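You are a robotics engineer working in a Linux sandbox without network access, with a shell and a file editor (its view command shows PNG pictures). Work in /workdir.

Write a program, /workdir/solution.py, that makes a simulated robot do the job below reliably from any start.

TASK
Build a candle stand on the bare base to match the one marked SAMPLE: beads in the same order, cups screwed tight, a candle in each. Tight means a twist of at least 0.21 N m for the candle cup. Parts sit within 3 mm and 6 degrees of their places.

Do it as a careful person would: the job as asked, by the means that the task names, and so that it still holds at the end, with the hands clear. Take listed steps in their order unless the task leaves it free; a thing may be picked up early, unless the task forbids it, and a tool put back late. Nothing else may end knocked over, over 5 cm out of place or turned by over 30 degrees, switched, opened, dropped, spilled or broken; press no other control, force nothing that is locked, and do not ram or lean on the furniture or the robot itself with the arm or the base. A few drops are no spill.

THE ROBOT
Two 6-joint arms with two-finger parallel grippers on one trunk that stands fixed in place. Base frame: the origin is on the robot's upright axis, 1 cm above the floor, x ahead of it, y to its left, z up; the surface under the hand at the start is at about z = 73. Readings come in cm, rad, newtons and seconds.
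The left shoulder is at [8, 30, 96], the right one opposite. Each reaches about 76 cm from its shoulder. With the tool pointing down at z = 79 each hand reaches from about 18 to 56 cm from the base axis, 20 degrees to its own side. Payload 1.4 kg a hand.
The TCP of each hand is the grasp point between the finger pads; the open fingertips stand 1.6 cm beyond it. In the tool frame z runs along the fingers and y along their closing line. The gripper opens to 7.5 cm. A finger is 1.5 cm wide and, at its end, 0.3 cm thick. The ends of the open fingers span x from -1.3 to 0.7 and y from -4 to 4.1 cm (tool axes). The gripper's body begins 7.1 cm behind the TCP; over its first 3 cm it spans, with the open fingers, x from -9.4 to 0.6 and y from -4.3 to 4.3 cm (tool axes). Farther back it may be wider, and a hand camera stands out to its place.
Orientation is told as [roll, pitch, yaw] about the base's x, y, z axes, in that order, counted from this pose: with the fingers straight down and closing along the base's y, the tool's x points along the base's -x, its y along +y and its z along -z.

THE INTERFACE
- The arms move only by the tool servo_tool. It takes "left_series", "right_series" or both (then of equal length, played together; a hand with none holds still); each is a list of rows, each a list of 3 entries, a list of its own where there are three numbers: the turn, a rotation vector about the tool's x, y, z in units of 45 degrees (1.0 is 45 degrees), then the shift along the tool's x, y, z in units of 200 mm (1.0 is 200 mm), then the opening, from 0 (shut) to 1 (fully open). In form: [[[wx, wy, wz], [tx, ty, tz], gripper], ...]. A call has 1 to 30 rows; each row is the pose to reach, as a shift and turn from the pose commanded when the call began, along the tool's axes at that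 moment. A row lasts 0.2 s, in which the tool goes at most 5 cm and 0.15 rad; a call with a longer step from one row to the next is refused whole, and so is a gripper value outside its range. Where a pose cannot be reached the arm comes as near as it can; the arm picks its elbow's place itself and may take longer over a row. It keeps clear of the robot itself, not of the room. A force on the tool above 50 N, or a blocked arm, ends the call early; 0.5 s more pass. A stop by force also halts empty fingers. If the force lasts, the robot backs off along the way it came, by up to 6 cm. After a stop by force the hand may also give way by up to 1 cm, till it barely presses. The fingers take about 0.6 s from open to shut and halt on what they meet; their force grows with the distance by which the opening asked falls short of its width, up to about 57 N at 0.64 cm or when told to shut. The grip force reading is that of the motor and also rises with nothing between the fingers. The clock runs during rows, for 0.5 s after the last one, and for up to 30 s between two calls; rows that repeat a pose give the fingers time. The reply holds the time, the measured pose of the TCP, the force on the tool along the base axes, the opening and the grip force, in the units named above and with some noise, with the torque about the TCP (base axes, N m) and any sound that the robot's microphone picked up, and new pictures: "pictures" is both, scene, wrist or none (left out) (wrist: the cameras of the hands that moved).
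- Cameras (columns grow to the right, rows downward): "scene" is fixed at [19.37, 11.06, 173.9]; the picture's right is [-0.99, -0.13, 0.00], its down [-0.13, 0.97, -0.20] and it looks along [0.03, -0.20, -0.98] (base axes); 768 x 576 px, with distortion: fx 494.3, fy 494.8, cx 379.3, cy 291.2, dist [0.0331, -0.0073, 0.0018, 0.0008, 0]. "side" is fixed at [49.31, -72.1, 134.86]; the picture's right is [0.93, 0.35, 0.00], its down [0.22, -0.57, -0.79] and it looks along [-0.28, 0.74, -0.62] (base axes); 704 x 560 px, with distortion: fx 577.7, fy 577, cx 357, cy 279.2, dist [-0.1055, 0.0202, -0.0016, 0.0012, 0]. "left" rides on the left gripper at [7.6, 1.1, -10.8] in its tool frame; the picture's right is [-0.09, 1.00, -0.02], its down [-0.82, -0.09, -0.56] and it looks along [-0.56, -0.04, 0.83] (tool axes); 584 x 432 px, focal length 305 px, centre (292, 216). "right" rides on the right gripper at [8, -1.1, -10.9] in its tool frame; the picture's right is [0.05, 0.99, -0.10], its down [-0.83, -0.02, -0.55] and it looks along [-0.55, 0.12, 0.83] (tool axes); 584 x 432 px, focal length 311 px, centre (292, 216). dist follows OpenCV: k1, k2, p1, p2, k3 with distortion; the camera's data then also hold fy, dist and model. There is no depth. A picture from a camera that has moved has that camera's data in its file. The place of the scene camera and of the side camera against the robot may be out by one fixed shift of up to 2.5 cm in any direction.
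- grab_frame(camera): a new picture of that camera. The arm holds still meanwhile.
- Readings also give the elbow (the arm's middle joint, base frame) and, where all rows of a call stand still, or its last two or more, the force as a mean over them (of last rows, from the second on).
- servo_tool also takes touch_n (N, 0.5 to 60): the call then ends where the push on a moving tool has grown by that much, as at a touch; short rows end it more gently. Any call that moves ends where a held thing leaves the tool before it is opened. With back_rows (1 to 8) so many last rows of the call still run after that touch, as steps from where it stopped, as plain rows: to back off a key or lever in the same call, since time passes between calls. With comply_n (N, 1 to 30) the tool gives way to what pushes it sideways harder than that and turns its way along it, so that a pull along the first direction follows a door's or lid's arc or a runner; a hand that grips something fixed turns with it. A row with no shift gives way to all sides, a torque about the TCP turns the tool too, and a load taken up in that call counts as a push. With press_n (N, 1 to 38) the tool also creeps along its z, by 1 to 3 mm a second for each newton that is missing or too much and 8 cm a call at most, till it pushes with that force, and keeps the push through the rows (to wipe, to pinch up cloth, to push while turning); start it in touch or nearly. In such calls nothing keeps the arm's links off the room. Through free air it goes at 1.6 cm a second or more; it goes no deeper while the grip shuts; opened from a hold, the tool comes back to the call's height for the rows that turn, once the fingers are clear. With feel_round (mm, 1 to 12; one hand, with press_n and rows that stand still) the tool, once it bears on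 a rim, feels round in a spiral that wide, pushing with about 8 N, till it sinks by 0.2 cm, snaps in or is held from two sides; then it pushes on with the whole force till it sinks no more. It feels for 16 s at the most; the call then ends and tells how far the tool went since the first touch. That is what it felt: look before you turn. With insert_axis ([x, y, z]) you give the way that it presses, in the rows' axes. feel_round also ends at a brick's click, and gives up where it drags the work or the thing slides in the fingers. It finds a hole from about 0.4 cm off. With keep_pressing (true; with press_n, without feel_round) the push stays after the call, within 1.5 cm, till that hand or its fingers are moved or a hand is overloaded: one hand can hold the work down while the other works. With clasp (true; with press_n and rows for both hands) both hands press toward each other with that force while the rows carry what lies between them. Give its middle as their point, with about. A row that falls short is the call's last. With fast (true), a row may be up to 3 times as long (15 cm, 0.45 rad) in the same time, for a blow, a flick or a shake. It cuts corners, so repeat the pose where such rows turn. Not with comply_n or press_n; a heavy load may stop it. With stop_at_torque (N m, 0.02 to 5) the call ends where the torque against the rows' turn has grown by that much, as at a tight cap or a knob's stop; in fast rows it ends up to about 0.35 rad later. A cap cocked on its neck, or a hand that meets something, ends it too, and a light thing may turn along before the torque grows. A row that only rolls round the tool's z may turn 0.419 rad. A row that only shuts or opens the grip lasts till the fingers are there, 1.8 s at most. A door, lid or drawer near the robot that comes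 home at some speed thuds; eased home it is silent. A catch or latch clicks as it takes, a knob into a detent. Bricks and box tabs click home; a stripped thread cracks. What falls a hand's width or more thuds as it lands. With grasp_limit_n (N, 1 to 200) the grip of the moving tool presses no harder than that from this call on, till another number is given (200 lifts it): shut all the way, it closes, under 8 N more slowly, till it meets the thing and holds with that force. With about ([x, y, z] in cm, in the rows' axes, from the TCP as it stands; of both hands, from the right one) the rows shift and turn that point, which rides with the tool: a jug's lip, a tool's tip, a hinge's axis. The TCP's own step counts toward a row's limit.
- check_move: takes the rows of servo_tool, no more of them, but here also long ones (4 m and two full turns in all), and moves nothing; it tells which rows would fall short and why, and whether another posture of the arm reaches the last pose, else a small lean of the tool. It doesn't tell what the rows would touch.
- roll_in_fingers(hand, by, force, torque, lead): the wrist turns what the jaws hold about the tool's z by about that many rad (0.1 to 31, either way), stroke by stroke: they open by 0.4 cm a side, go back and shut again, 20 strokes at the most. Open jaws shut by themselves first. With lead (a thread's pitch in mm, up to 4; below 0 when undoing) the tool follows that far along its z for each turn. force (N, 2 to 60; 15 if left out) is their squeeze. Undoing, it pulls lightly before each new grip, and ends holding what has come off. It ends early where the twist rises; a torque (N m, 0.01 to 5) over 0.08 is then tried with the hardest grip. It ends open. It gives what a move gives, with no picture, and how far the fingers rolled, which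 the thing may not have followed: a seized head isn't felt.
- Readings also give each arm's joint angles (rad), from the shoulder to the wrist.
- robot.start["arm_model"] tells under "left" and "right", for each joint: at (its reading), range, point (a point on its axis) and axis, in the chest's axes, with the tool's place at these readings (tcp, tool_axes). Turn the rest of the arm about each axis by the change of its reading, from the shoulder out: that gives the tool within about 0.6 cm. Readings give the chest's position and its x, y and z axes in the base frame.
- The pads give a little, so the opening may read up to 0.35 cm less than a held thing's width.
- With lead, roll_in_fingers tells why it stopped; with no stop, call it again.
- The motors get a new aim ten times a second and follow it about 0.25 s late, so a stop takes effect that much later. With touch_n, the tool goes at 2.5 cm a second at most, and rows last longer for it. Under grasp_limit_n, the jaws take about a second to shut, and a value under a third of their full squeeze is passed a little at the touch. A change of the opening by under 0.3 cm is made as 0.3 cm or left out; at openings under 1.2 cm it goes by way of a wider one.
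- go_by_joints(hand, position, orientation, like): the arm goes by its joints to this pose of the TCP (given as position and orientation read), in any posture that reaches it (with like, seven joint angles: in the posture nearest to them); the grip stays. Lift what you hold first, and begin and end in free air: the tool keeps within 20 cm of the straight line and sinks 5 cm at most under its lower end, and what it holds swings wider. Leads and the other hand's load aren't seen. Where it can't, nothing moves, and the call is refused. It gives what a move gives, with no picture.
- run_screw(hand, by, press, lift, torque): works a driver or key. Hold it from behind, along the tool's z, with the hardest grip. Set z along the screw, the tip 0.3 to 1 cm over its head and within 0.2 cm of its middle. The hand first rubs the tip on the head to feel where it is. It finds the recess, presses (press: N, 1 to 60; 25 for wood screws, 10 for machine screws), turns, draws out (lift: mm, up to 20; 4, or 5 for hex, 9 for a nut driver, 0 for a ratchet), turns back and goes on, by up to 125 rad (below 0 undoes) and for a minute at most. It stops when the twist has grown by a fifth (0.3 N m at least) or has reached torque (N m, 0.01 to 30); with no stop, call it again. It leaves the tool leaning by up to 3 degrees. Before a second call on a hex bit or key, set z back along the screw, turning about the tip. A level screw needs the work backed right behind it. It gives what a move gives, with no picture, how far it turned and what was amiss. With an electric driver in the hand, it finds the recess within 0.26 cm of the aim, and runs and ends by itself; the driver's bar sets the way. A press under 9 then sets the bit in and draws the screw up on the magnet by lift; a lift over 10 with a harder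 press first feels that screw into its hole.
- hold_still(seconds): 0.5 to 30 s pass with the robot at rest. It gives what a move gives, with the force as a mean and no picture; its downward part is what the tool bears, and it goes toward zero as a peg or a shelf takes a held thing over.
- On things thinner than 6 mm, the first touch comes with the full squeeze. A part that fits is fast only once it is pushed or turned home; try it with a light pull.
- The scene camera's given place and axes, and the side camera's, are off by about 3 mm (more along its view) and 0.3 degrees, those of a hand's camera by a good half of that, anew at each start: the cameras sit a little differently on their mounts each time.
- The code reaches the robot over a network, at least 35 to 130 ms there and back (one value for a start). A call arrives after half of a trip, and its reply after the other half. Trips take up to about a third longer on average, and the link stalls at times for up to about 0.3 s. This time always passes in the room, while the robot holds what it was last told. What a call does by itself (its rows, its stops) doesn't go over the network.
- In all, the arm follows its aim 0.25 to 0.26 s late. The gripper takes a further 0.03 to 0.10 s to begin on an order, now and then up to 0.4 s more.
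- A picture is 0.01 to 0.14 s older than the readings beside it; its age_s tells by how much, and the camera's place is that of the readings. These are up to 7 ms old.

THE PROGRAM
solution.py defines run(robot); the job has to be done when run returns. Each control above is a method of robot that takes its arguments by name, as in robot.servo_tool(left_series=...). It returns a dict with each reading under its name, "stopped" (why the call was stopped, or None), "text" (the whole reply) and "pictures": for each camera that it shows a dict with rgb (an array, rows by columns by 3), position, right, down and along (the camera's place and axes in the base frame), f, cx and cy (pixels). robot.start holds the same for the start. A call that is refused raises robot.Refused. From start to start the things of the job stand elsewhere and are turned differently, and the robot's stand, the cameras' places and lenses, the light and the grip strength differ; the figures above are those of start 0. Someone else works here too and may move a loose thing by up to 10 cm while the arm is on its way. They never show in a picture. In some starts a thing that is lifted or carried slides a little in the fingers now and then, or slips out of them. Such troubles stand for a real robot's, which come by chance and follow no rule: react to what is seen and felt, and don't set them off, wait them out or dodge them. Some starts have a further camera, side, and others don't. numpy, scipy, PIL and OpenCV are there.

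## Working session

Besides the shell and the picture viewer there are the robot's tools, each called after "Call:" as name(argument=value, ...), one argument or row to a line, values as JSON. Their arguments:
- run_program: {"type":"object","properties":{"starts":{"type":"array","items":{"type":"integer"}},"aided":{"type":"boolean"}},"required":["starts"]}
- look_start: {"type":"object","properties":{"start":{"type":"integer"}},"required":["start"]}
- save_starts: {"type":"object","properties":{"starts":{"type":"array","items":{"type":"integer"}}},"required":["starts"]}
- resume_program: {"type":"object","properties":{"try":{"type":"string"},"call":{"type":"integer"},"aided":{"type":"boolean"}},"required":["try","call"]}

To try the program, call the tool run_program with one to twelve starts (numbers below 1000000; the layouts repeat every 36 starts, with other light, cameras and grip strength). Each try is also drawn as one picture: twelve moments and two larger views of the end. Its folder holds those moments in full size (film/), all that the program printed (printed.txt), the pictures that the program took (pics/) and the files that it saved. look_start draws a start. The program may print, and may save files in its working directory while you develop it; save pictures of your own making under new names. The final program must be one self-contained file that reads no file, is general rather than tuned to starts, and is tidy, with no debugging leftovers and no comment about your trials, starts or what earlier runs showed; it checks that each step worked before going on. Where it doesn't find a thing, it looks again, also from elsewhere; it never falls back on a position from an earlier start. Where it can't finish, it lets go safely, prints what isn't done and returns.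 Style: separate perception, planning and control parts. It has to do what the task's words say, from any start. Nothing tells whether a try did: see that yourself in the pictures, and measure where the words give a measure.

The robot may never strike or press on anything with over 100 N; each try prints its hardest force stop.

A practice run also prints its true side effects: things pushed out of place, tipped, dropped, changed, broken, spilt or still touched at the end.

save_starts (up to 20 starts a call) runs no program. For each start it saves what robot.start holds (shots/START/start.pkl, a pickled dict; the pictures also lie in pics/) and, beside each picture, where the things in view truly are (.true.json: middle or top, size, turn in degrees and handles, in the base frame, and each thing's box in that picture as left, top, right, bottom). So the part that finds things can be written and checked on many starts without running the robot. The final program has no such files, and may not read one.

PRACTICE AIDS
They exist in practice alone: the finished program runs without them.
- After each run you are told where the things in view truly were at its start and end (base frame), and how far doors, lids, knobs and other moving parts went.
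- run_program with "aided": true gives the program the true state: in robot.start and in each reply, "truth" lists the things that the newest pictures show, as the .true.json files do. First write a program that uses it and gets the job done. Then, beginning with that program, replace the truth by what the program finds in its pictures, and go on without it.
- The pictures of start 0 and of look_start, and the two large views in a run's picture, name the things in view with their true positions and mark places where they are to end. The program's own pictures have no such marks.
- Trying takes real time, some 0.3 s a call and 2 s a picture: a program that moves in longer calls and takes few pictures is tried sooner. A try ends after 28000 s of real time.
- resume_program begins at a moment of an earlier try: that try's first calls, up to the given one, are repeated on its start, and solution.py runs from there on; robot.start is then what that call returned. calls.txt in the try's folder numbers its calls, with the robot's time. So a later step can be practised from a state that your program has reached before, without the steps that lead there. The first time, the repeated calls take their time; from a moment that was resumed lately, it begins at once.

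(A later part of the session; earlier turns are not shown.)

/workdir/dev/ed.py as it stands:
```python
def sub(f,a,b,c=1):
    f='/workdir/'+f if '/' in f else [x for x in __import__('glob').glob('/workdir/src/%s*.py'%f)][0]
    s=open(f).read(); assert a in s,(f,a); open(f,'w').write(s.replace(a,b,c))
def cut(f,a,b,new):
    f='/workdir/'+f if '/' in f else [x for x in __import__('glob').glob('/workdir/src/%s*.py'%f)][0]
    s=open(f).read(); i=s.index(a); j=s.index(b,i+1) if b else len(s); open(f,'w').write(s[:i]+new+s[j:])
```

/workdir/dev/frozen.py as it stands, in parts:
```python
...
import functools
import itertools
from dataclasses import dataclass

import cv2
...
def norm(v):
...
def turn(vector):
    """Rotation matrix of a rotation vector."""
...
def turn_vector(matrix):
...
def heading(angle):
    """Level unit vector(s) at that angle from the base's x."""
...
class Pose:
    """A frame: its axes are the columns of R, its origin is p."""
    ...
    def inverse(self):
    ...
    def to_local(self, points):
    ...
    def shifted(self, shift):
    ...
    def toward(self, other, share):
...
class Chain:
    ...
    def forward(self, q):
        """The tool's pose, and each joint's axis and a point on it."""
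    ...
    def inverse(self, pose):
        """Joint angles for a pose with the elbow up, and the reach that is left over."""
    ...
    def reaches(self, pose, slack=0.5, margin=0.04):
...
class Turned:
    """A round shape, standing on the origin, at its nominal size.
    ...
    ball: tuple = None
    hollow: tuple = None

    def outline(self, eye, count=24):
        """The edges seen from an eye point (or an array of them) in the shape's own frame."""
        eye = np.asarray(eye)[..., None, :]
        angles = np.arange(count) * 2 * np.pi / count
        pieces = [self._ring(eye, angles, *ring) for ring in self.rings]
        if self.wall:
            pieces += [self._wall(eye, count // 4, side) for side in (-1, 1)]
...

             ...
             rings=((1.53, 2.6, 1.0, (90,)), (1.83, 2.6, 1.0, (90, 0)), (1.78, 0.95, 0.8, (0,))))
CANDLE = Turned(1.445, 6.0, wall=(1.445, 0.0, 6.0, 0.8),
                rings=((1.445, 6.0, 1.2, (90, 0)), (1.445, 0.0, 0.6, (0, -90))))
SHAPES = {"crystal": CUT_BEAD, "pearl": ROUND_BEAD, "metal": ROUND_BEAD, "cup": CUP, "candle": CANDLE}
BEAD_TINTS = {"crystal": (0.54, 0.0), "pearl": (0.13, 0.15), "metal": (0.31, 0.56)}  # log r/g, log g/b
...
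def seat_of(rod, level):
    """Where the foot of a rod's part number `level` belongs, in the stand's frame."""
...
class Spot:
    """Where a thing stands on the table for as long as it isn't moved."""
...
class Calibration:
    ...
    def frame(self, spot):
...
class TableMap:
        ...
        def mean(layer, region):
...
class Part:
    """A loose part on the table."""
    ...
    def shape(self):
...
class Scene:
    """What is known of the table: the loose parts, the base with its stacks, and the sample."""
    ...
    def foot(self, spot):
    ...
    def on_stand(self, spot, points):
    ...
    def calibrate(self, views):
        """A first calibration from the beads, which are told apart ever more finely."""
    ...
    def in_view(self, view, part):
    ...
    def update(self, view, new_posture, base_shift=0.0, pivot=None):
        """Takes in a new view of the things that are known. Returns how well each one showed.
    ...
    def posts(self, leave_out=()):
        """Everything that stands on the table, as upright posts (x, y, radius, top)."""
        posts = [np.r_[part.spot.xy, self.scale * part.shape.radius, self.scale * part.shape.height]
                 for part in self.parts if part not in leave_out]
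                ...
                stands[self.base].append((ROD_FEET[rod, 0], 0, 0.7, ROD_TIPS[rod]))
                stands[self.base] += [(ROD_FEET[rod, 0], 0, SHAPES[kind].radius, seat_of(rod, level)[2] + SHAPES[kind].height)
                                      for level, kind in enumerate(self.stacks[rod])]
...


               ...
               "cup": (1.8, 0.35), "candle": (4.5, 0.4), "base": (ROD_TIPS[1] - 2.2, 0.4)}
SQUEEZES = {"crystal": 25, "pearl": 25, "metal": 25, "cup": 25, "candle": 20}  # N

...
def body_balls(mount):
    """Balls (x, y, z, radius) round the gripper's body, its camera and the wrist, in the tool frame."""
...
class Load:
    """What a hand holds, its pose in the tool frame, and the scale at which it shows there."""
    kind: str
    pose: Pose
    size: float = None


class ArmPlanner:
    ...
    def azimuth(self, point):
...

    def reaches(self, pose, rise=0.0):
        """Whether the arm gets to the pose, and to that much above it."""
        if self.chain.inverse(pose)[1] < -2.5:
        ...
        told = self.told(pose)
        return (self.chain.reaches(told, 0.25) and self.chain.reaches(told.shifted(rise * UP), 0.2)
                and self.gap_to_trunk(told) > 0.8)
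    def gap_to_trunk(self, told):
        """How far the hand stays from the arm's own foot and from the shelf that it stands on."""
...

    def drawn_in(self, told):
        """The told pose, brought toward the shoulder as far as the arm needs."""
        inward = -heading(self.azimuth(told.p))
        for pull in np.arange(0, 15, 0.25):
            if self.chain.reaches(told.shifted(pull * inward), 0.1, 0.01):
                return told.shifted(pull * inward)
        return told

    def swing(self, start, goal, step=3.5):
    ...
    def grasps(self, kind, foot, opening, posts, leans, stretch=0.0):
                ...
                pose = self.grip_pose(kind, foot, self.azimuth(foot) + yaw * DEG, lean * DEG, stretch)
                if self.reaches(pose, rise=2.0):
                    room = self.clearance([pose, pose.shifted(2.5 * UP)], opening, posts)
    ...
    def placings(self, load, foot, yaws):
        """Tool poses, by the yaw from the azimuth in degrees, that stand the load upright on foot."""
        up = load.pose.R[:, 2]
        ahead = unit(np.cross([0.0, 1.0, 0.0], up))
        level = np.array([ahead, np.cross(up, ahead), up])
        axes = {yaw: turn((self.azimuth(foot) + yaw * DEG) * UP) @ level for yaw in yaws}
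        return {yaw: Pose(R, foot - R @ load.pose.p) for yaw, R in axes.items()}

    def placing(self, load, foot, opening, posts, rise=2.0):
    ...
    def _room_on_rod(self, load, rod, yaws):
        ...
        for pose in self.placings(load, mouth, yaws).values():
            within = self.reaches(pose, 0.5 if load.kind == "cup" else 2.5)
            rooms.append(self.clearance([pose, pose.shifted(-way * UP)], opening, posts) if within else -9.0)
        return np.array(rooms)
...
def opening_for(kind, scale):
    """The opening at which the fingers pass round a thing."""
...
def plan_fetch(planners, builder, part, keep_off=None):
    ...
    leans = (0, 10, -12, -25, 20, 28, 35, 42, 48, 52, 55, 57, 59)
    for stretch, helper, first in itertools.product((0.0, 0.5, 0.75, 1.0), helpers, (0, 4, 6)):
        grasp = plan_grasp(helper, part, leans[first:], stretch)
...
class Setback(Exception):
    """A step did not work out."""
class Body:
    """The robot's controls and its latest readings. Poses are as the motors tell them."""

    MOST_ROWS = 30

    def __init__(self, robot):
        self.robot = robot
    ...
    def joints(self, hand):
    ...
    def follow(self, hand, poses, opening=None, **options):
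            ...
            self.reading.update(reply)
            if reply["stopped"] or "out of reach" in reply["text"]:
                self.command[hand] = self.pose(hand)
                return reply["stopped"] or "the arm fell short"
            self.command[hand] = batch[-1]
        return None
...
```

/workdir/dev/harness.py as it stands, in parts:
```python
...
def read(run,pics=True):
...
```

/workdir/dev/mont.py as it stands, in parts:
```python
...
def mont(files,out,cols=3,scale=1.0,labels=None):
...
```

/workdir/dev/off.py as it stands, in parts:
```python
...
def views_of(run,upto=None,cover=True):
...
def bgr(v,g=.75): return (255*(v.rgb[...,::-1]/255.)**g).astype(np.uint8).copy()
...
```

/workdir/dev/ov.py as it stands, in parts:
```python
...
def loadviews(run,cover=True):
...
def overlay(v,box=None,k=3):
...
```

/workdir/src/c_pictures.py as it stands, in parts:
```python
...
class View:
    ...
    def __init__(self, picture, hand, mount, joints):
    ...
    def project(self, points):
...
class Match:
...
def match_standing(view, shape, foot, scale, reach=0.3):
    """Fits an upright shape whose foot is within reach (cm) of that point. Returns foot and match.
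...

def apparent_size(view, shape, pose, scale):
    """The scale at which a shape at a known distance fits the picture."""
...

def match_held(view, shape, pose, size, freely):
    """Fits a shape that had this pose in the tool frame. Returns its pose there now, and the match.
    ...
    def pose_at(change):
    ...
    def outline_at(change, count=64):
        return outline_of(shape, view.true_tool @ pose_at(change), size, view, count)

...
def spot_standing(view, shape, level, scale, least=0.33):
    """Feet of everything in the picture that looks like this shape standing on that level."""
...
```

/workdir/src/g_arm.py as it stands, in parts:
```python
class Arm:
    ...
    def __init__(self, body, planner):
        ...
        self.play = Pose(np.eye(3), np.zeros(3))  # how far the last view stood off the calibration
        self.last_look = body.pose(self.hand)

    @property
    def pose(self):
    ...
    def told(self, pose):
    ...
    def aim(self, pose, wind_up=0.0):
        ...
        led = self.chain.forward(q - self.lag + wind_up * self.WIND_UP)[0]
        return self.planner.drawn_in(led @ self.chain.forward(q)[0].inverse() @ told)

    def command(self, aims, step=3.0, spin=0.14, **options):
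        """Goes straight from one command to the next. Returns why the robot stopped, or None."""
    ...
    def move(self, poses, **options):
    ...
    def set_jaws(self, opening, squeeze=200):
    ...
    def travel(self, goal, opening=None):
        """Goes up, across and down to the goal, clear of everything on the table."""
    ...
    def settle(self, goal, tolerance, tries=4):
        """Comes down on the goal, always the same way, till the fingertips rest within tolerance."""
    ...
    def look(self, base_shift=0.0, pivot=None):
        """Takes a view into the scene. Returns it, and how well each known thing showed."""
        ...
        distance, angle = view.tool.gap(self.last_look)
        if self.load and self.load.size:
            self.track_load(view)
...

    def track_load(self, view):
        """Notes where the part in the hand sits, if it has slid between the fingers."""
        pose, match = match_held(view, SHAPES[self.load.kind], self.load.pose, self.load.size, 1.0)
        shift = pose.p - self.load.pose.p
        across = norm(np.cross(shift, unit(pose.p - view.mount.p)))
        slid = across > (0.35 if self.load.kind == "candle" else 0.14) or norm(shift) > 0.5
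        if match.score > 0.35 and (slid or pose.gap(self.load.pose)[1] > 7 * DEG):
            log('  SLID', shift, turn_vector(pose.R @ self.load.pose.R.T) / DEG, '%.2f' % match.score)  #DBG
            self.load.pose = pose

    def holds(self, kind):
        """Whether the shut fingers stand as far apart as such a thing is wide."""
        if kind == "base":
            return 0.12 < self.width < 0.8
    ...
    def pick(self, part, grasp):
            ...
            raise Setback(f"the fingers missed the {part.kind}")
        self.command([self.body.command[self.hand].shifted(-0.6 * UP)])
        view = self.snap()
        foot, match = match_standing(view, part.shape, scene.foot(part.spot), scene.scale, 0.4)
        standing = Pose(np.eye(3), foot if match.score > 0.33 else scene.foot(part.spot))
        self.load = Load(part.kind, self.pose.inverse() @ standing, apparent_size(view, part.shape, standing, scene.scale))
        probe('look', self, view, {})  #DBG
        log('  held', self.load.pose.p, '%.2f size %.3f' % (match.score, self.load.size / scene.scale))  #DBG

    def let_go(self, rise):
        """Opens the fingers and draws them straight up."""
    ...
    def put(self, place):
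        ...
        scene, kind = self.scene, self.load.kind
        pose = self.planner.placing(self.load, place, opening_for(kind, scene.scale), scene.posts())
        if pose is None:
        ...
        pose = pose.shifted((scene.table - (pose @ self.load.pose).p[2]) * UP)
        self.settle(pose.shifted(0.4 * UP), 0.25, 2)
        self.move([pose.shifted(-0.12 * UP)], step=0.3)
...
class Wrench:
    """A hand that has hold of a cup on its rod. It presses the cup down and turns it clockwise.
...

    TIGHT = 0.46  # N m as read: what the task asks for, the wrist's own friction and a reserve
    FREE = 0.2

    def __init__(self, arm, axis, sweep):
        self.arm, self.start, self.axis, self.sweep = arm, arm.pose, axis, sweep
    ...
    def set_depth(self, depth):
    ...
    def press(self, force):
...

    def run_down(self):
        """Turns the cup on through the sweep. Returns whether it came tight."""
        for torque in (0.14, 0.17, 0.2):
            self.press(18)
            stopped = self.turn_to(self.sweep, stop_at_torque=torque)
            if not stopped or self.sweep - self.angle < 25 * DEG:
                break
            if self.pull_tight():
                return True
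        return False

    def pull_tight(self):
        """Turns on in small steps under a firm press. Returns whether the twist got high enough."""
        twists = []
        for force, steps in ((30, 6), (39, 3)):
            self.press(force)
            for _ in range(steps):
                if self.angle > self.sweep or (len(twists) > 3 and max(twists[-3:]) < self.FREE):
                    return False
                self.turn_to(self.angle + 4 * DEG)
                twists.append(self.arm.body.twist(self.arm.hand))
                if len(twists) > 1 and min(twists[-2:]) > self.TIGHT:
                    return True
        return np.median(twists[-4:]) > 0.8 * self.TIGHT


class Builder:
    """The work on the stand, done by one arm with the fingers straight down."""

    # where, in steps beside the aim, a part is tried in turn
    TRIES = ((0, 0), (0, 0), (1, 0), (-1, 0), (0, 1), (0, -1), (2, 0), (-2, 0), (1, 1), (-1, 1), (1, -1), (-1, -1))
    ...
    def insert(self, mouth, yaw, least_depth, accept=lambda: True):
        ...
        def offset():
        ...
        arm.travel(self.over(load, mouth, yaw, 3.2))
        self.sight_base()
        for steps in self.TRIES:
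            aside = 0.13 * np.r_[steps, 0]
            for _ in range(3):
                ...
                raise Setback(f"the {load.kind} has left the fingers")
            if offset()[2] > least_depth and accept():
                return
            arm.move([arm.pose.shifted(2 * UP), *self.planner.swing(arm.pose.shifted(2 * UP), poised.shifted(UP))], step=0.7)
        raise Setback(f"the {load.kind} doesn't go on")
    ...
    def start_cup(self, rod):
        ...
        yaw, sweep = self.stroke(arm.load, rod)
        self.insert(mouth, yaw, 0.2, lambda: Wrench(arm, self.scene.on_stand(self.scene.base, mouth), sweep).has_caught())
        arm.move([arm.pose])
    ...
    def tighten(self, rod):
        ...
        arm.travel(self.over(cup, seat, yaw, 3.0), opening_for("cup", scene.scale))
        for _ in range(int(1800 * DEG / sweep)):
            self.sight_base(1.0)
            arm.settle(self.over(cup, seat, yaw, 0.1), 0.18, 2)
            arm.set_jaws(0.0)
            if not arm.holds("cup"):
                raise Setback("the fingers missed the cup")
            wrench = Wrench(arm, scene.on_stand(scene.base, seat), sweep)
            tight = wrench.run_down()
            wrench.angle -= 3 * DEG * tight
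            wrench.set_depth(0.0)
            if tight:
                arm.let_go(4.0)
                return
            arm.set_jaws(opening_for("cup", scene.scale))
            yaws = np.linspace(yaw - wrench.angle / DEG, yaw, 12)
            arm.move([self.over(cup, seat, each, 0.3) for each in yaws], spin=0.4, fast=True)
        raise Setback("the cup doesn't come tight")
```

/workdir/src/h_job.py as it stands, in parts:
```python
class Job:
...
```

```bash
cd /workdir && cat > /tmp/v.py <<'EOF'
import sys; sys.path.insert(0,'/workdir/dev')
from harness import *
import re
for r in sorted(glob.glob('runs/01[78]*')):
    L=read(r); ls=open(r+'/out.txt').read().split('\n'); o=[]
    for k,l in enumerate(ls):
        if l.startswith('  pull'):
            n=int(re.search(r'#(\d+)',[x for x in ls[:k] if 'cup #' in x][-1]).group(1))+1
            pk=[x for x in ls[:k] if 'peck' in x][-1].split()[-1].strip(']') or [x for x in ls[:k] if 'peck' in x][-1].split()[-2]
            b=[t for t in L[n][2]['truth'] if 'bare' in t['name']]; b0=[t for t in L[n-1][2]['truth'] if 'bare' in t['name']]
            o.append('%s/%s'%(pk,l.split()[1])+('(base+%.1f)'%(b[0]['centre'][2]-b0[0]['centre'][2]) if b and float(l.split()[1])>.25 else ''))
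    print(r[5:],*o)
print()
for r in sorted(glob.glob('runs/01[78]*')):
    ls=open(r+'/out.txt').read().split('\n'); o=''
    for l in ls:
        m=re.match(r'\s+cup #\d+ (\w+) (\d+) d (\S+) .*?\] (\S+)',l)
        if l.startswith('ADD') and 'cup' in l: o+='\n     '+l.split()[1]+':'
        if m and m.group(1)=='turn': o+=(' (%s)' if int(m.group(2))%10==0 and int(m.group(2))>=90 and float(m.group(4))<.2 else ' %s')%m.group(4).lstrip('0')
        if m and m.group(1)=='stop': o+=' S'
    if r[5:8]=='018': print(r[5:],o)
EOF
python3 /tmp/v.py
```

```text
017_start41 0.5/0.13 0.48/0.15
017_start48
017_start73 0.24/0.11 0.72/0.14
017_start74 0.28/0.16 0.34/0.13 0.34/0.09
017_start75
017_start78
018_start101
018_start109 0.41/0.18 0.52/0.15 0.43/0.11
018_start111 0.4/0.11 0.24/0.18 0.2/0.14
018_start114 0.41/0.15 0.38/0.13 0.37/0.10
018_start77 0.55/0.07
018_start79 0.42/0.10 0.45/0.11 0.33/0.09
018_start81 0.53/0.12 0.23/0.14 0.35/0.09
018_start82 0.4/0.13 0.52/0.11 0.42/0.12
018_start84 0.42/0.12 0.59/0.12 0.56/0.10
018_start85 0.21/0.09 0.38/0.34(base+0.1) 0.3/0.09
018_start86 0.38/0.12 0.28/0.09 0.25/0.10
018_start93 0.28/0.13 0.31/0.11 0.27/0.12

018_start101 
018_start109 
     0: (.04) (.03) (.13) (.14) (.1) (.02) (.09) S .34 .5 .41 .57 .53
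     2: (.12) (.13) (.09) (.14) (.11) S .37 .52 .58
     1: (.1) (.13) (.14) (.09) S .26 .4 .42 .46 .51 .65
018_start111 
     0: (.12) (.09) (.1) (.08) (.03) (.11) S .22 .33 .37 .51 .45 .57 .68
     2: (.09) (.12) (.07) (.1) (.1) (.07) (.09) (.16) (.08) S S .34 .39 .38 .39 .47 .56
     1: (.09) (.1) (.13) (.11) (.11) S .27 .3 .42 .44 .46 .5 .6
018_start114 
     0: (.1) (.05) (.1) (.06) (.09) (.11) S .3 .29 .4 .44 .52 .65
     2:
     2: (.03) (.09) (.07) (.06) (.09) (.02) S .28 .43 .48 .55
     1: (.09) (.06) (.05) (.04) (.05) (.08) S .23 .33 .38 .38 .44 .4 .52 .65
018_start77 
     0: (.09) (.06) (.06) (.1) S .31 .46 .37 .39 .34 .36 .32 .31 .3 .29 S .35 .44 .36 .39 .33 .21 .33 .58 .63
     2:
     2:
     2:
     2:
018_start79 
     0: (.09) (.13) (.08) (.04) S .15 .27 .4 .42 .6 .65
     2: (.05) S S S S S .5 .45 .52 .57
     1: (.11) (.14) (.09) (.08) S .25 .31 .38 .37 .51 .67
018_start81 
     0: .09 .06 .01 .09 .09 .1 .08 .11 .06 .07 .09 .1 .13 .11 .13 S .3 .4 .4 .49 .57
     2: (.07) (.07) (.06) (.06) (.06) (.13) S .45 .36 .44 .6 .51
     1: (.11) (.08) (.04) (.09) (.1) (.16) S .31 .3 .37 .42 .48 .44 .43 .5 .5
018_start82 
     0: .08 (.07) (.06) (.05) (.09) S .24 .39 .36 .46 .48 .61
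     2: (.07) (.07) (.04) (.09) S S .31 .42 .56 .62
     1: (.04) (.07) (.06) (.07) S S .33 .39 .41 .55 .46 .68 .68
018_start84 
     0: (.05) (.02) (.09) (.07) S S .38 .46 .58 .65
     2:
     2: (.12) (.09) (.09) (.06) (.18) S .35 .39 .51 .69
     1: (.07) (.1) (.11) (.11) S S .29 .47 .53
018_start85 
     0: (.11) (.13) (.14) (.13) (.11) S .28 .44 .29 .48 .65
     2: (.08) (.08) (.13) (.11) (.11) (.14) S .32 .39 .41 .47 .59
     1: (.09) (.13) (.13) (.1) (.09) S .29 .28 .28 .42 .46 .48 .2 .4 .52
018_start86 
     0: (.02) (.1) (.05) (.1) (.12) S S .35 .46 .37 .67 .62
     2: (.09) (.05) (.06) (.08) (.12) (.11) S .33 .42 .51 .55
     1: (.07) (.08) (.09) (.05) (.09) S S .23 .4 .36 .39 .49 .57
018_start93 
     0: (.08) (.07) (.06) (.11) (.1) (.06) S .24 .35 .39 .52 .59
     2: (.14) (.06) (.12) (.07) (.15) (.12) S .27 .47 .42 .58 .6
     1: (.12) (.13) (.07) (.06) (.09) (.09) S .19 .31 .34 .42 .52 .65
```

```bash
cd /workdir && sed -n '/ADD 2 cup/,/ADD 1 cup/p' runs/018_start79/out.txt | grep "cup #\|TEXT" | cut -c1-230 | awk '/TEXT/{if(n++)next}1' | head -32; grep -h "peck cup" runs/018*/out.txt | awk '{print $NF}' | tr -d ']' | sort -n | tr '\n' ' '
```

```text
   cup #593 turn 200 d 1.0 dz -0.33 [-0.4, -0.9, 8.5] 0.05 T 82.2 166.0 0 [32.8, 4.4] -27.0 0
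   cup #607 press 0 d 2.2 dz -0.16 [-1.2, 5.6, 17.3] -0.04 T 82.2 165.0 0 [32.8, 4.4] -27.0 0
  #608 TEXT ["left hand out of reach, approached as far as the arm can: row 27 (row 27: the arm would meet the robot's body; short by 0.0 cm and 0.07 rad)"]
   cup #608 stop 175 d 2.2 dz -0.20 [-0.9, -4.6, 16.0] 0.12 T 82.2 -12.0 0 [32.8, 4.4] -27.0 0
   cup #620 press 0 d 1.9 dz -0.15 [1.1, 2.7, 14.8] -0.03 T 82.2 -13.0 0 [33.4, 5.0] -27.0 0
   cup #621 stop 181 d 1.9 dz -0.20 [-3.3, -1.8, 15.8] 0.05 T 82.1 165.0 0 [33.4, 5.0] -27.0 0
   cup #631 press 0 d 2.5 dz -0.15 [-0.9, 6.2, 19.4] 0.02 T 82.1 164.0 0 [33.4, 5.0] -27.0 0
   cup #632 stop 178 d 2.5 dz -0.19 [-2.1, -1.9, 17.6] 0.11 T 82.1 -15.0 0 [33.4, 5.0] -27.0 0
   cup #644 press 0 d 1.9 dz -0.13 [-1.6, 4.6, 15.2] -0.05 T 82.1 -16.0 0 [33.3, 5.0] -27.0 0
   cup #645 stop 178 d 1.9 dz -0.08 [-1.3, 1.3, -1.1] -0.05 T 82.0 162.0 0 [33.3, 5.0] -27.0 0
   cup #655 press 0 d 2.4 dz -0.18 [-0.4, 4.1, 17.3] 0.06 T 82.0 162.0 0 [32.6, 5.4] -27.0 0
   cup #656 stop 7 d 2.4 dz -0.04 [3.5, -1.8, 1.7] -0.17 T 82.0 152.0 0 [32.6, 5.4] -27.0 0
   cup #658 press 7 d 4.2 dz -0.59 [2.4, 6.1, 31.3] 0.04 T 82.0 152.0 0 [32.6, 5.4] -27.0 0
   cup #659 turn 11 d 4.2 dz -0.62 [-2.8, 7.9, 28.8] 0.5 T 82.0 151.0 0 [32.6, 5.4] -27.0 0
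   cup #660 turn 15 d 4.2 dz -0.66 [-1.6, 6.3, 29.6] 0.45 T 82.0 148.0 0 [32.6, 5.4] -27.0 0
   cup #661 turn 19 d 4.2 dz -0.63 [-0.7, 5.1, 26.3] 0.52 T 82.0 144.0 0 [32.5, 5.4] -27.0 0
   cup #662 turn 23 d 4.2 dz -0.42 [2.8, 3.9, 28.4] 0.57 T 82.0 140.0 0 [32.4, 4.8] -30.0 0
-0.22 -0.22 -0.21 -0.19 -0.18 -0.15 -0.14 -0.14 -0.13 -0.13 -0.13 -0.06 -0.05 -0.04 -0.03       0.03 0.04 0.08 0.15 0.15 0.16 0.17 0.17 0.17 0.19 0.21 0.23 0.24 0.25 0.27 0.28 0.28 0.31 0.33 0.35 0.37 0.38 0.38 0.38 0.41 0.41 0.42 0.42 0.42 0.43 0.45 0.52 0.52 0.53 0.55 0.56 0.59 
```

```bash
cd /workdir && grep -h "TEXT" runs/01[78]*/out.txt | sed 's/#[0-9]* //; s/[0-9.]\+/N/g' | cut -c1-260 | sort | uniq -c | sort -rn | head; cat > /tmp/v.py <<'EOF'
import sys; sys.path.insert(0,'/workdir/dev')
from off import *
L=read('runs/018_start84')
class R: start=L[0][2]
b=Body(R); h='left'; cmd=b.pose(h)
for n,(name,kw,rep) in enumerate(L[:452]):
    if name!='servo_tool': continue
    b.reading.update(rep)
    if 'left_series' not in kw: continue
    rows=[cmd@Pose(turn(np.array(r[0])*45*DEG),20*np.array(r[1])) for r in kw['left_series']]
    if n==450:
        for p in rows[-6:]: q,lo=b.chains[h].inverse(p); print(p.p,q,'%.2f'%lo)
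        print(len(rows),b.chains[h].limits.T,b.joints(h),rep['text'][:200])
    cmd=b.pose(h) if rep['stopped'] else rows[-1]
    if n>440: print(n,cmd.p-b.pose(h).p)
EOF
python3 /tmp/v.py
```

```text
     35   TEXT ['stopped in row N (left hand): the torque grew by the amount asked; the commanded pose is now the measured one']
     12   TEXT ['stopped in row N (right hand): the torque grew by the amount asked; the commanded pose is now the measured one']
      4   TEXT ["left hand out of reach, approached as far as the arm can: row N (row N: the arm would meet the robot's body; short by N cm and N rad)"]
      2   TEXT ['stopped in row N (left hand): the held thing left the tool; the commanded pose is now the measured one']
      1   TEXT ['left hand out of reach, approached as far as the arm can: row N (row N: joint N at its end (N is at the shoulder); short by N cm and N rad)']
441 [-0.37  0.11 -5.58]
442 [-0.35  0.15 -5.55]
443 [-0.34  0.15 -5.53]
444 [-0.35  0.15 -5.54]
445 [-0.35  0.17 -5.53]
446 [-0.27  0.17 -0.13]
447 [ 0.03 -0.02  0.15]
448 [0.2  0.   0.53]
[44.23 -0.56 85.34] [0.59 0.97 0.9  1.28 1.6  1.59] 2.81
[43.03 -3.58 85.39] [0.66 1.03 0.79 1.33 1.6  1.62] 1.95
[41.61 -6.57 85.44] [0.72 1.1  0.65 1.4  1.6  1.65] 1.09
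[39.95 -9.51 85.49] [0.79 1.21 0.42 1.51 1.6  1.67] 0.21
[39.95 -9.51 85.49] [0.79 1.21 0.42 1.51 1.6  1.67] 0.21
[ 40.4  -10.12  82.48] [0.79 1.28 0.41 1.45 1.6  1.68] 0.19
17 [[-2.58 -1.54  0.03 -1.54  0.03 -2.06]
 [ 3.02  2.06  3.05  1.54  3.11  2.06]] [0.75 1.26 0.34 1.54 1.6  1.68] t: 745.8
left_position: [41.54, -8.53, 85.29]
left_orientation: [-0.005, -0.031, 0.929]
left_force: [-1.0, 1.0, -0.1]
left_wrist_torque: [-0.07, 0.0, -0.02]
left_grip_width: 5.5
left_grip_force: 0.0
l
450 [-1.14 -1.59 -2.81]
451 [-0.75 -1.16 -2.05]
```

```bash
cd /workdir && cat > /tmp/v.py <<'EOF'
import sys; sys.path.insert(0,'/workdir/dev')
from ov import *
for r in ('018_start101','018_start86','018_start114','018_start85'):
  V,L=loadviews('runs/'+r,False)
  for n,v in V.items():
    ld=v.d['load']
    if v.d['fn'][-1]=='pick' and ld and ld.pose.R[2,2]>-.7:
        B=body_balls(v.mount); h=ld.pose.to_local(B[:,:3])[:,2]-B[:,3]
        print(r,n,ld.kind,'lean %.1f'%(np.arccos(-ld.pose.R[2,2])/DEG),ld.pose.p,'cam %.2f'%h.min(),[L[k][2][v.hand+'_force'] for k in (n-2,n-1)])
EOF
python3 /tmp/v.py; sed -n '/FETCH crystal right .71/,/SETB/p' runs/018_start101/out.txt | cut -c1-100
```

```text
018_start101 222 crystal lean 55.2 [ 0.65 -0.12  1.81] cam -0.35 [[0.7, 0.1, 0.8], [-13.0, -7.2, 5.8]]
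018_start86 600 cup lean 56.6 [ 0.95 -0.1   2.75] cam -0.25 [[1.3, -1.2, -0.1], [-4.3, 1.5, 1.1]]
018_start114 216 pearl lean 48.7 [1.   0.03 1.27] cam 1.28 [[-4.6, -2.4, 1.8], [-13.9, -5.5, 5.9]]
018_start85 310 metal lean 49.8 [1.33 0.05 1.17] cam 0.93 [[-0.8, 0.0, 2.7], [-4.4, 1.3, 4.5]]
FETCH crystal right [71.36 -0.71] [30.8  12.2  73.19] lean 55
   align [-0.    0.02  0.2 ] 1.23
   look #213 base None n 1 play [-0.   -0.01 -0.01] tb 73.20 sc 1.040
    settle [-0.1   0.39  0.45] [ 0.26 -0.46  0.36 -0.08  0.21  0.14]
    settle [-0.06 -0.08  0.13] [ 0.25 -0.65  0.54  0.08  0.27  0.24]
   align [ 0.09 -0.3  -0.18] 0.55
   look #216 base None n 1 play [-0.05  0.15  0.03] tb 73.18 sc 1.040
    settle [0.12 0.12 0.38] [ 0.3  -0.42 -0.45  0.67  0.3   0.25]
    settle [ 0.07  0.01 -0.1 ] [ 0.28 -0.22 -0.68  0.61  0.27  0.21]
   look #219 base None n 1 play [-0.05  0.13  0.01] tb 73.19 sc 1.040
  width 2.77
   look #222 base None n 0 play [-0.04  0.11 -0.  ] tb 73.19 sc 1.040
  held [ 0.65 -0.12  1.81] 0.47 size 1.004
SETBACK there is no room to put the crystal down
```

```bash
cd /workdir && cat > /tmp/e.py <<'EOF'
import sys; sys.path.insert(0,'dev')
from ed import *
# shapes
cut('b_','CANDLE = Turned','SHAPES =','''CANDLE = Turned(1.43, 5.89, wall=(1.43, 0.0, 5.89, 0.8), crown=0.6,
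                rings=((1.43, 5.89, 1.2, (65, 0)), (1.41, 0.0, 0.6, (0, -90))))
''')
sub('b_','''    hollow: tuple = None

''','''    hollow: tuple = None
    crown: float = 0.0  # what stands above the height without showing an edge

    @property
    def top(self):
        return self.height + self.crown

''')
sub('d2','self.scale * part.shape.radius, self.scale * part.shape.height]','self.scale * part.shape.radius, self.scale * part.shape.top]')
sub('d2','seat_of(rod, level)[2] + SHAPES[kind].height)','seat_of(rod, level)[2] + SHAPES[kind].top)')
cut('c_','def apparent_size','def match_held','')
sub('c_','def match_held(view, shape, pose, size, freely)','def match_held(view, shape, pose, scale, freely)')
sub('c_','pose_at(change), size, view, count)','pose_at(change), scale, view, count)')
# planning
sub('e_','''    """What a hand holds, its pose in the tool frame, and the scale at which it shows there."""
    kind: str
    pose: Pose
    size: float = None
''','''    """What a hand holds, and its pose in the tool frame."""
    kind: str
    pose: Pose
''')
sub('e_','''    def reaches(self, pose, rise=0.0):
        """Whether the arm gets to the pose, and to that much above it."""''','''    def reaches(self, pose, rise=0.0, slack=0.7):
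        """Whether the arm gets to the pose, and to that much above it, with some reach to spare."""''')
sub('e_','self.chain.reaches(told, 0.25) and self.chain.reaches(told.shifted(rise * UP), 0.2)','self.chain.reaches(told, slack) and self.chain.reaches(told.shifted(rise * UP), 0.7 * slack)')
sub('e_','''    def drawn_in(self, told):
        """The told pose, brought toward the shoulder as far as the arm needs."""
        inward = -heading(self.azimuth(told.p))
        for pull in np.arange(0, 15, 0.25):
            if self.chain.reaches(told.shifted(pull * inward), 0.1, 0.01):
                return told.shifted(pull * inward)
        return told
''','''    def drawn_in(self, pose, slack=0.7, margin=0.06):
        """The pose, brought toward the shoulder as far as the arm needs."""
        inward = -heading(self.azimuth(pose.p))
        for pull in np.arange(0, 15, 0.25):
            if self.chain.reaches(pose.shifted(pull * inward), slack, margin):
                return pose.shifted(pull * inward)
        return pose
''')
sub('e_','if self.reaches(pose, rise=2.0):','if self.reaches(pose, 2.0, 0.25 if stretch else 0.7):')
sub('e_','itertools.product((0.0, 0.5, 0.75, 1.0)','itertools.product((0.0, 0.25, 0.5, 0.75, 1.0)')
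sub('e_','''        """Tool poses, by the yaw from the azimuth in degrees, that stand the load upright on foot."""
        up = load.pose.R[:, 2]
''','''        """Tool poses, by the yaw from the azimuth in degrees, that stand the load upright on foot.

        The load is tipped a little where the hand would otherwise come lower than its foot.
        """
        lowest = np.min(load.pose.to_local(self.body[:, :3])[:, 2] - self.body[:, 3])
        up = turn([0.0, np.clip(lowest / 14, -0.1, 0.0), 0.0]) @ load.pose.R[:, 2]
''')
sub('e_','''            within = self.reaches(pose, 0.5 if load.kind == "cup" else 2.5)
''','''            within = (self.reaches(pose, 0.5 if load.kind == "cup" else 2.5, 0.4)
                      and self.gap_to_trunk(self.told(pose).shifted(-5 * UP)) > 0.5)
''')
# motion
sub('a_','import itertools\n','import itertools\nimport re\n')
sub('f_','''            if reply["stopped"] or "out of reach" in reply["text"]:
                self.command[hand] = self.pose(hand)
                return reply["stopped"] or "the arm fell short"
''','''            if reply["stopped"]:
                self.command[hand] = self.pose(hand)
                return reply["stopped"]
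            if shortfalls := self.SHORTFALL.findall(reply["text"]):
                row, *short = map(float, shortfalls[-1])
                asked, reached = batch[int(row) - 1], self.pose(hand)
                shares = np.minimum(short / np.maximum(asked.gap(reached), 1e-6), 1)
                self.command[hand] = Pose(asked.toward(reached, shares[1]).R, asked.toward(reached, shares[0]).p)
                return "it fell short"
''')
sub('f_','''    MOST_ROWS = 30
''','''    MOST_ROWS = 30
    SHORTFALL = re.compile(r"row (\\d+): [^:]*short by ([\\d.]+) cm and ([\\d.]+) rad")
''')
# arm
sub('g_','self.planner.drawn_in(led @ self.chain.forward(q)[0].inverse() @ told)','self.planner.drawn_in(led @ self.chain.forward(q)[0].inverse() @ told, 0.1, 0.015)')
sub('g_','if self.load and self.load.size:','if self.load and self.load.kind in SHAPES:')
cut('g_','    def track_load','    def holds','''    def track_load(self, view):
        """Notes where the part in the hand sits, if it has slid or swung between the fingers."""
        load = self.load
        (slid, slide), (swung, swing) = (match_held(view, SHAPES[load.kind], load.pose, self.scene.scale, freely)
                                         for freely in (False, True))
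        if swing.score > max(0.36, slide.score + 0.15) and (slide.score < 0.25 or swung.gap(load.pose)[1] > 5 * DEG):
            log('  SWUNG', swung.p - load.pose.p, turn_vector(swung.R @ load.pose.R.T) / DEG, swing.score)  #DBG
            load.pose = swung
        elif slide.score > 0.27 and norm(slid.p - load.pose.p) > 0.15:
            log('  SLID', slid.p - load.pose.p, '%.2f' % slide.score)  #DBG
            load.pose = slid

''')
sub('g_','''        self.command([self.body.command[self.hand].shifted(-0.6 * UP)])
''','''        self.command([self.body.command[self.hand].shifted(0.6 * grasp.R[2, 2] ** 3 * UP)])
''')
sub('g_','self.pose.inverse() @ standing, apparent_size(view, part.shape, standing, scene.scale))','self.pose.inverse() @ standing)')
sub('g_',"'%.2f size %.3f' % (match.score, self.load.size / scene.scale))","'%.2f' % match.score)")
cut('g_','        pose = self.planner.placing(self.load, place, opening_for(kind','        self.settle(pose.shifted(0.4','''
        def placing():
            if pose := self.planner.placing(self.load, place, opening_for(kind, scene.scale), scene.posts()):
                return pose.shifted((scene.table - place[2]) * UP)
            raise Setback(f"there is no room to put the {kind} down")

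        self.travel(placing().shifted(4 * UP))
        self.look()
        pose = placing()
''')
cut('g_','    TIGHT = 0.46','    def __init__(self, arm, axis','''    # twists in N m beyond the wrist's own friction; the task's measure is 0.21, the rest is reserve
    SEATED, TIGHT, AMPLE = 0.11, 0.255, 0.34

''')
cut('g_','    def run_down','class Builder','''    def run_down(self):
        """Turns the cup on through the sweep. Returns the twist that it took once seated, or 0."""
        for torque in (0.14, 0.17, 0.2):
            self.press(18)
            if not self.turn_to(self.sweep, stop_at_torque=torque):
                self.arm.idle_twists.append(self.arm.body.twist(self.arm.hand))
            if self.sweep - self.angle < 32 * DEG:
                break
            if (twist := self.pull_tight()) > self.SEATED:
                return twist
        return 0.0

    def pull_tight(self):
        """Turns on in small steps under a firm press, till the twist is ample or the base gives way."""
        friction, twists, best = np.median(self.arm.idle_twists), [0.0], 0.0
        for force, steps in ((30, 5), (39, 3)):
            self.press(force)
            for _ in range(steps):
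                self.turn_to(self.angle + 4 * DEG)
                twists.append(self.arm.body.twist(self.arm.hand) - friction)
                best = max(best, np.mean(twists[-2:]))
                if best > self.AMPLE:
                    break
            if not self.SEATED < best < (self.TIGHT + self.AMPLE) / 2:
                break
        log('  twist %.2f friction %.2f' % (best, friction))  #DBG
        return best


''')
sub('g_','''        self.last_look = body.pose(self.hand)
''','''        self.last_look = body.pose(self.hand)
        self.idle_twists = [0.1]  # what the wrist reads while it turns a cup that runs freely
''')
cut('g_','        for _ in range(int(1800 * DEG / sweep)):',None,'''        self.sight_base(1.0)
        slips = 0
        for _ in range(int(1800 * DEG / sweep) + 2):
            arm.settle(self.over(cup, seat, yaw, 0.1), 0.18, 2)
            arm.set_jaws(0.0)
            if not arm.holds("cup"):
                raise Setback("the fingers missed the cup")
            wrench = Wrench(arm, scene.on_stand(scene.base, seat), sweep)
            twist = wrench.run_down()
            wrench.angle -= 3 * DEG * (twist > 0)
            wrench.set_depth(0.0)
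            if twist > Wrench.TIGHT:
                arm.let_go(4.0)
                return
            arm.set_jaws(opening_for("cup", scene.scale))
            yaws = np.linspace(yaw - wrench.angle / DEG, yaw, 12)
            arm.move([self.over(cup, seat, each, 0.3) for each in yaws], spin=0.4, fast=True)
            self.sight_base(1.0, rod if twist else None)
            slips += twist > 0
            if slips > 1:
                raise Setback("the base turns along before the cup is tight")
        raise Setback("the cup doesn't come tight")
''')
sub('g_','''        self.sight_base()
        for steps in self.TRIES:''','''        self.sight_base()
        depths = []
        for steps in self.TRIES:''')
sub('g_','''            if offset()[2] > least_depth and accept():
                return
''','''            depths.append(offset()[2])
            if depths[-1] > min(least_depth, min(depths) + least_depth + 0.15) and accept():
                return
''')
sub('g_','''                self.sight_base()
                log('   poised\'''','''                self.sight_base()
                if load.pose.R[2, 2] > -np.cos(12 * DEG):
                    raise Setback(f"the {load.kind} has swung in the fingers")
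                log('   poised\'''')
sub('g_','self.insert(mouth, yaw, 0.2, lambda','self.insert(mouth, yaw, 0.12, lambda')
sub('e_','"cup": 25, "candle": 20}','"cup": 30, "candle": 30}')
EOF
python3 /tmp/e.py && grep -n "on [a-z]* 0" runs/018*/out.txt | awk '{print $3,$4}' | sort | awk '{a[$1]=a[$1]" "$2}END{for(k in a)print k,substr(a[k],1,60)}'
```

```text
pearl  0.41 0.44 0.44 0.47 0.47 0.47 0.47 0.47 0.47 0.48 0.48 0.48
candle  0.50 0.51 0.54 0.55 0.55 0.57 0.57 0.57 0.61 0.62 0.62 0.63
metal  0.14 0.22 0.25 0.39 0.39 0.46 0.48 0.49 0.52 0.53 0.54 0.54
cup  0.40 0.42 0.42 0.45 0.45 0.45 0.46 0.46 0.47 0.47 0.47 0.47
crystal  0.43 0.43 0.43 0.44 0.44 0.45 0.45 0.45 0.47 0.47 0.47 0.47
```

```bash
cd /workdir && cat dev/t9.py; grep -h -m1 SURVEY runs/018*/out.txt | cut -c1-170; sed -n '/FETCH pearl right .21/,/SURVEY/p' runs/018_start79/out.txt | cut -c1-140 | head -30
```

```text
from t7 import *
def do(run):
    b,V,L=views_of(run,None if run<'runs/011' else 22 if run<'runs/018' else 30); sc=Scene(b.chains,74.); t=time.time(); sc.calibrate(V); sc.survey(V); T=truth_of(no(run))
    B=np.array([t['centre'][:2] for t in T if 'bead' in t['name']]); X=np.array([p.spot.xy for p in sc.parts if p.kind in BEAD_TINTS][:7])
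    s,a,t0,r=sim(X,B[norm(B[:,None]-X[None]).argmin(0)]); tr=lambda p:(lambda z:np.array([z.real,z.imag]))(s*np.exp(1j*a*DEG)*complex(*p)+t0)
    good={};bad=[];err=0
    for p in sc.parts:
        tt=min(T,key=lambda t:norm(tr(p.spot.xy)-t['centre'][:2])); d=norm(tr(p.spot.xy)-tt['centre'][:2])
        if d<.6 and p.kind in tt['name'].replace('candle cup','cup'): good.setdefault(p.kind,[]).append(p.score); err=max(err,d)
        else: bad.append('%s%s %.2f'%(p.kind,np.round(p.spot.xy),p.score))
    tb=[t for t in T if 'bare' in t['name']][0]
    print(no(run),'%.0fs'%(time.time()-t),sum(map(len,good.values())),' '.join('%s %.2f'%(k[:3],min(v)) for k,v in sorted(good.items())),'err %.2f'%err,'base %.2f %.1f'%(norm(tr(sc.base.xy)-tb['centre'][:2]),wrap(sc.base.yaw/DEG+a-tb['yaw'],180)),'sc %.3f'%(sc.scale*s/(max(tb['size'])/23.1)),
      '/'.join(''.join((k or '?')[0] for k in r) for r in sc.read_sample(V)),bad[:3])
    return sc,V,max(tb['size'])/23.1/s
if __name__=='__main__':
    ims=[]
    S.log=lambda *a:print(a[0][6:],end=' ') if a[0].startswith('stand') and float(a[0][6:])>.2 else 0
    for run in SURVEYS[int(sys.argv[1])::2]:
        sc,V,_=do(run)
        for v in V: del v.truth

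        pickle.dump((sc,V,_),open('/tmp/sc%s.pkl'%run[5:],'wb'))
SURVEY #66 15 pe0.61 pe0.59 pe0.59 ca0.57 me0.56 me0.56 ca0.56 cr0.55 cr0.54 cu0.53 ca0.52 cr0.47 cu0.38 cu0.34 cu0.27 cpcc/mpcmcc/cpcc tb 73.08 sc 1.037
SURVEY #66 14 me0.60 ca0.60 me0.59 ca0.59 cr0.58 pe0.58 cr0.57 cr0.57 pe0.56 pe0.55 cu0.54 cu0.49 ca0.49 cu0.37 cpcc/mpcmcc/cpcc tb 74.27 sc 0.967
SURVEY #66 16 ca0.62 pe0.61 ca0.61 pe0.60 ca0.57 pe0.54 cr0.54 cr0.54 me0.52 cr0.51 me0.51 cu0.46 cu0.46 cu0.42 ca0.30 ca0.27 cpcc/mpcmcc/cpcc tb 75.09 sc 0.971
SURVEY #66 15 pe0.60 pe0.60 ca0.58 ca0.56 pe0.54 cr0.50 ca0.49 cr0.49 me0.48 cr0.47 cu0.46 cu0.45 cu0.44 me0.40 ca0.34 cpcc/mpcmcc/cpcc tb 73.53 sc 1.040
SURVEY #66 16 ca0.64 ca0.64 ca0.63 pe0.58 me0.58 pe0.57 cr0.55 pe0.55 cr0.53 cr0.53 me0.51 cu0.50 cu0.47 cu0.47 ca0.33 ca0.31 cpcc/mpcmcc/cpcc tb 73.22 sc 0.968
SURVEY #66 14 ca0.64 ca0.64 ca0.63 me0.58 pe0.58 cr0.56 cu0.55 me0.54 cr0.52 pe0.52 cr0.52 pe0.51 cu0.47 cu0.38 cpcc/mpcmcc/cpcc tb 75.05 sc 0.981
SURVEY #66 14 me0.59 ca0.55 pe0.54 pe0.53 cr0.53 cr0.51 pe0.50 cr0.48 me0.47 ca0.44 cu0.42 ca0.40 ca0.33 ca0.31 cpcc/mpcmcc/cpcc tb 74.69 sc 0.960
SURVEY #66 18 ca0.72 ca0.71 ca0.67 pe0.66 pe0.63 me0.59 pe0.58 cr0.57 cr0.56 cu0.54 me0.53 cr0.52 cu0.50 cu0.49 ca0.32 cu0.29 ca0.28 ca0.28 cpcc/mpcmcc/cpcc tb 73.52 sc 1
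SURVEY #66 14 ca0.73 ca0.67 ca0.65 me0.63 me0.60 pe0.56 pe0.56 pe0.55 cr0.54 cr0.52 cu0.51 cu0.49 cu0.48 cr0.48 cpcc/mpcmcc/cpcc tb 74.32 sc 0.999
SURVEY #66 15 ca0.69 ca0.66 ca0.63 pe0.62 me0.60 cr0.59 cr0.59 cr0.59 pe0.57 me0.56 cu0.56 pe0.56 cu0.54 cu0.49 cu0.27 cpcc/mpcmcc/cpcc tb 74.95 sc 0.985
SURVEY #66 16 ca0.68 ca0.64 cr0.57 cr0.57 ca0.56 pe0.54 cr0.54 pe0.53 pe0.52 me0.43 cu0.42 me0.38 cu0.34 cu0.32 ca0.30 ca0.30 cpcc/mpcmcc/cpcc tb 73.54 sc 1.020
SURVEY #66 15 ca0.70 ca0.67 ca0.66 me0.65 pe0.63 cr0.63 pe0.63 pe0.63 me0.61 cr0.60 cr0.57 cu0.56 cu0.52 cu0.52 ca0.32 cpcc/mpcmcc/cpcc tb 73.81 sc 1.021
FETCH pearl right [21.17 -8.61] [22.4  -7.   74.99] lean 0
   align [ 0.05  0.09 -0.  ] 3.13
   look #198 base 0.63 n 3 play [ 0.02 -0.04 -0.01] tb 75.10 sc 0.985
    settle [0.11 0.15 0.33] [ 0.25 -0.48 -0.17  0.44  0.33  0.39]
   align [0. 0. 0.] -0.00
   look #200 base None n 2 play [ 0.01 -0.04 -0.02] tb 75.10 sc 0.985 pea[21 -9] 0.09 cry[ 22 -25] 0.09
SETBACK a pearl is not where it was
plate True [0.42]
stand 0.42
plate False [0.66]
stand 0.54
SURVEY #266 9 ca0.68 ca0.64 pe0.59 ca0.57 cr0.53 cu0.50 me0.45 cu0.42 cu0.40 cpcc/mpcmcc/cpcc tb 75.15 sc 0.980
FETCH pearl right [21.05 -8.63] [23.6  -8.2  75.15] lean 0
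   align [0. 0. 0.] 2.50
   look #268 base 0.72 n 3 play [ 0.01 -0.01  0.  ] tb 75.10 sc 0.980
    settle [0.03 0.05 0.09] [ 0.18 -0.43 -0.42  0.72  0.17  0.16]
   align [0. 0. 0.] -0.00
   look #270 base None n 1 play [-0.02  0.01  0.02] tb 75.10 sc 0.980 pea[21 -9] 0.08
SETBACK a pearl is not where it was
plate True [0.42]
stand 0.44
plate False [0.68]
stand 0.51
SURVEY #336 10 ca0.73 ca0.72 ca0.70 pe0.59 cr0.55 cu0.54 cu0.54 cu0.47 me0.41 ca0.30 cpcc/mpcmcc/cpcc tb 74.84 sc 0.986
FETCH pearl right [21.1 -8.6] [22.4  -7.   74.84] lean 12
   align [-0.06 -0.06 -0.05] 1.68
   look #338 base None n 2 play [ 0.04 -0.01 -0.  ] tb 75.01 sc 0.985
    settle [-0.13  0.01  0.08] [ 0.29 -0.56 -0.35  0.82  0.08  0.09]
   align [ 0.07 -0.07 -0.  ] 0.75
   look #340 base None n 1 play [-0.06  0.02 -0.01] tb 75.00 sc 0.985
```

```bash
cd /workdir && cat > /tmp/v.py <<'EOF'
import sys; sys.path.insert(0,'/workdir/dev')
from ov import *
V,L=loadviews('runs/018_start79'); ims=[overlay(V[n],(0,0,584,432),1) for n in (198,200,270)]; lab=[198,200,270]
b,V,L=views_of('runs/018_start81',30); sc=Scene(b.chains,74.); sc.calibrate(V); sc.survey(V); print()
crops=[]
for xy in ([31.6,-9.9],[41.6,-17.3],[55.8,41.0]):
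    o=[]
    for v in V:
        p=Part('cup',Spot(np.array(xy)))
        if sc.in_view(v,p):
            f,m=match_standing(v,CUP,sc.foot(p.spot),sc.scale,.8); sp=spot_standing(v,CUP,sc.table,sc.scale)
            o.append('%.2f%s'%(m.score,'*' if len(sp) and norm(sp-f).min()<.5 else ''))
            c=v.project(f+1.3*UP).astype(int); crops.append(cv2.resize(cv2.getRectSubPix(bgr(v),(64,64),tuple(map(float,c))),(146,144)))
    print(xy,*o)
crops=(crops+[crops[0]*0]*36)[:36]
ims+=[np.vstack([np.hstack(crops[k+j*4:k+j*4+4]) for j in range(3)]) for k in (0,12,24)]
mont(ims,'view/a.png',3,1,lab+[81]*3)
EOF
python3 /tmp/v.py
```

```text
plate True [0.39] | stand 0.28 | plate False [0.52] | stand 0.54 | 
[31.6, -9.9] 0.34* 0.34* 0.36* 0.36* 0.46* 0.66* 0.64* 0.62* 0.70* 0.65*
[41.6, -17.3] 0.40* 0.42 0.35* 0.37* 0.29* 0.38* 0.64* 0.65* 0.59* 0.64* 0.66* 0.70* 0.66* 0.75* 0.66*
[55.8, 41.0] 0.50* 0.48* 0.46* 0.43* 0.60* 0.53* 0.54* 0.71* 0.52* 0.46* 0.46*
```

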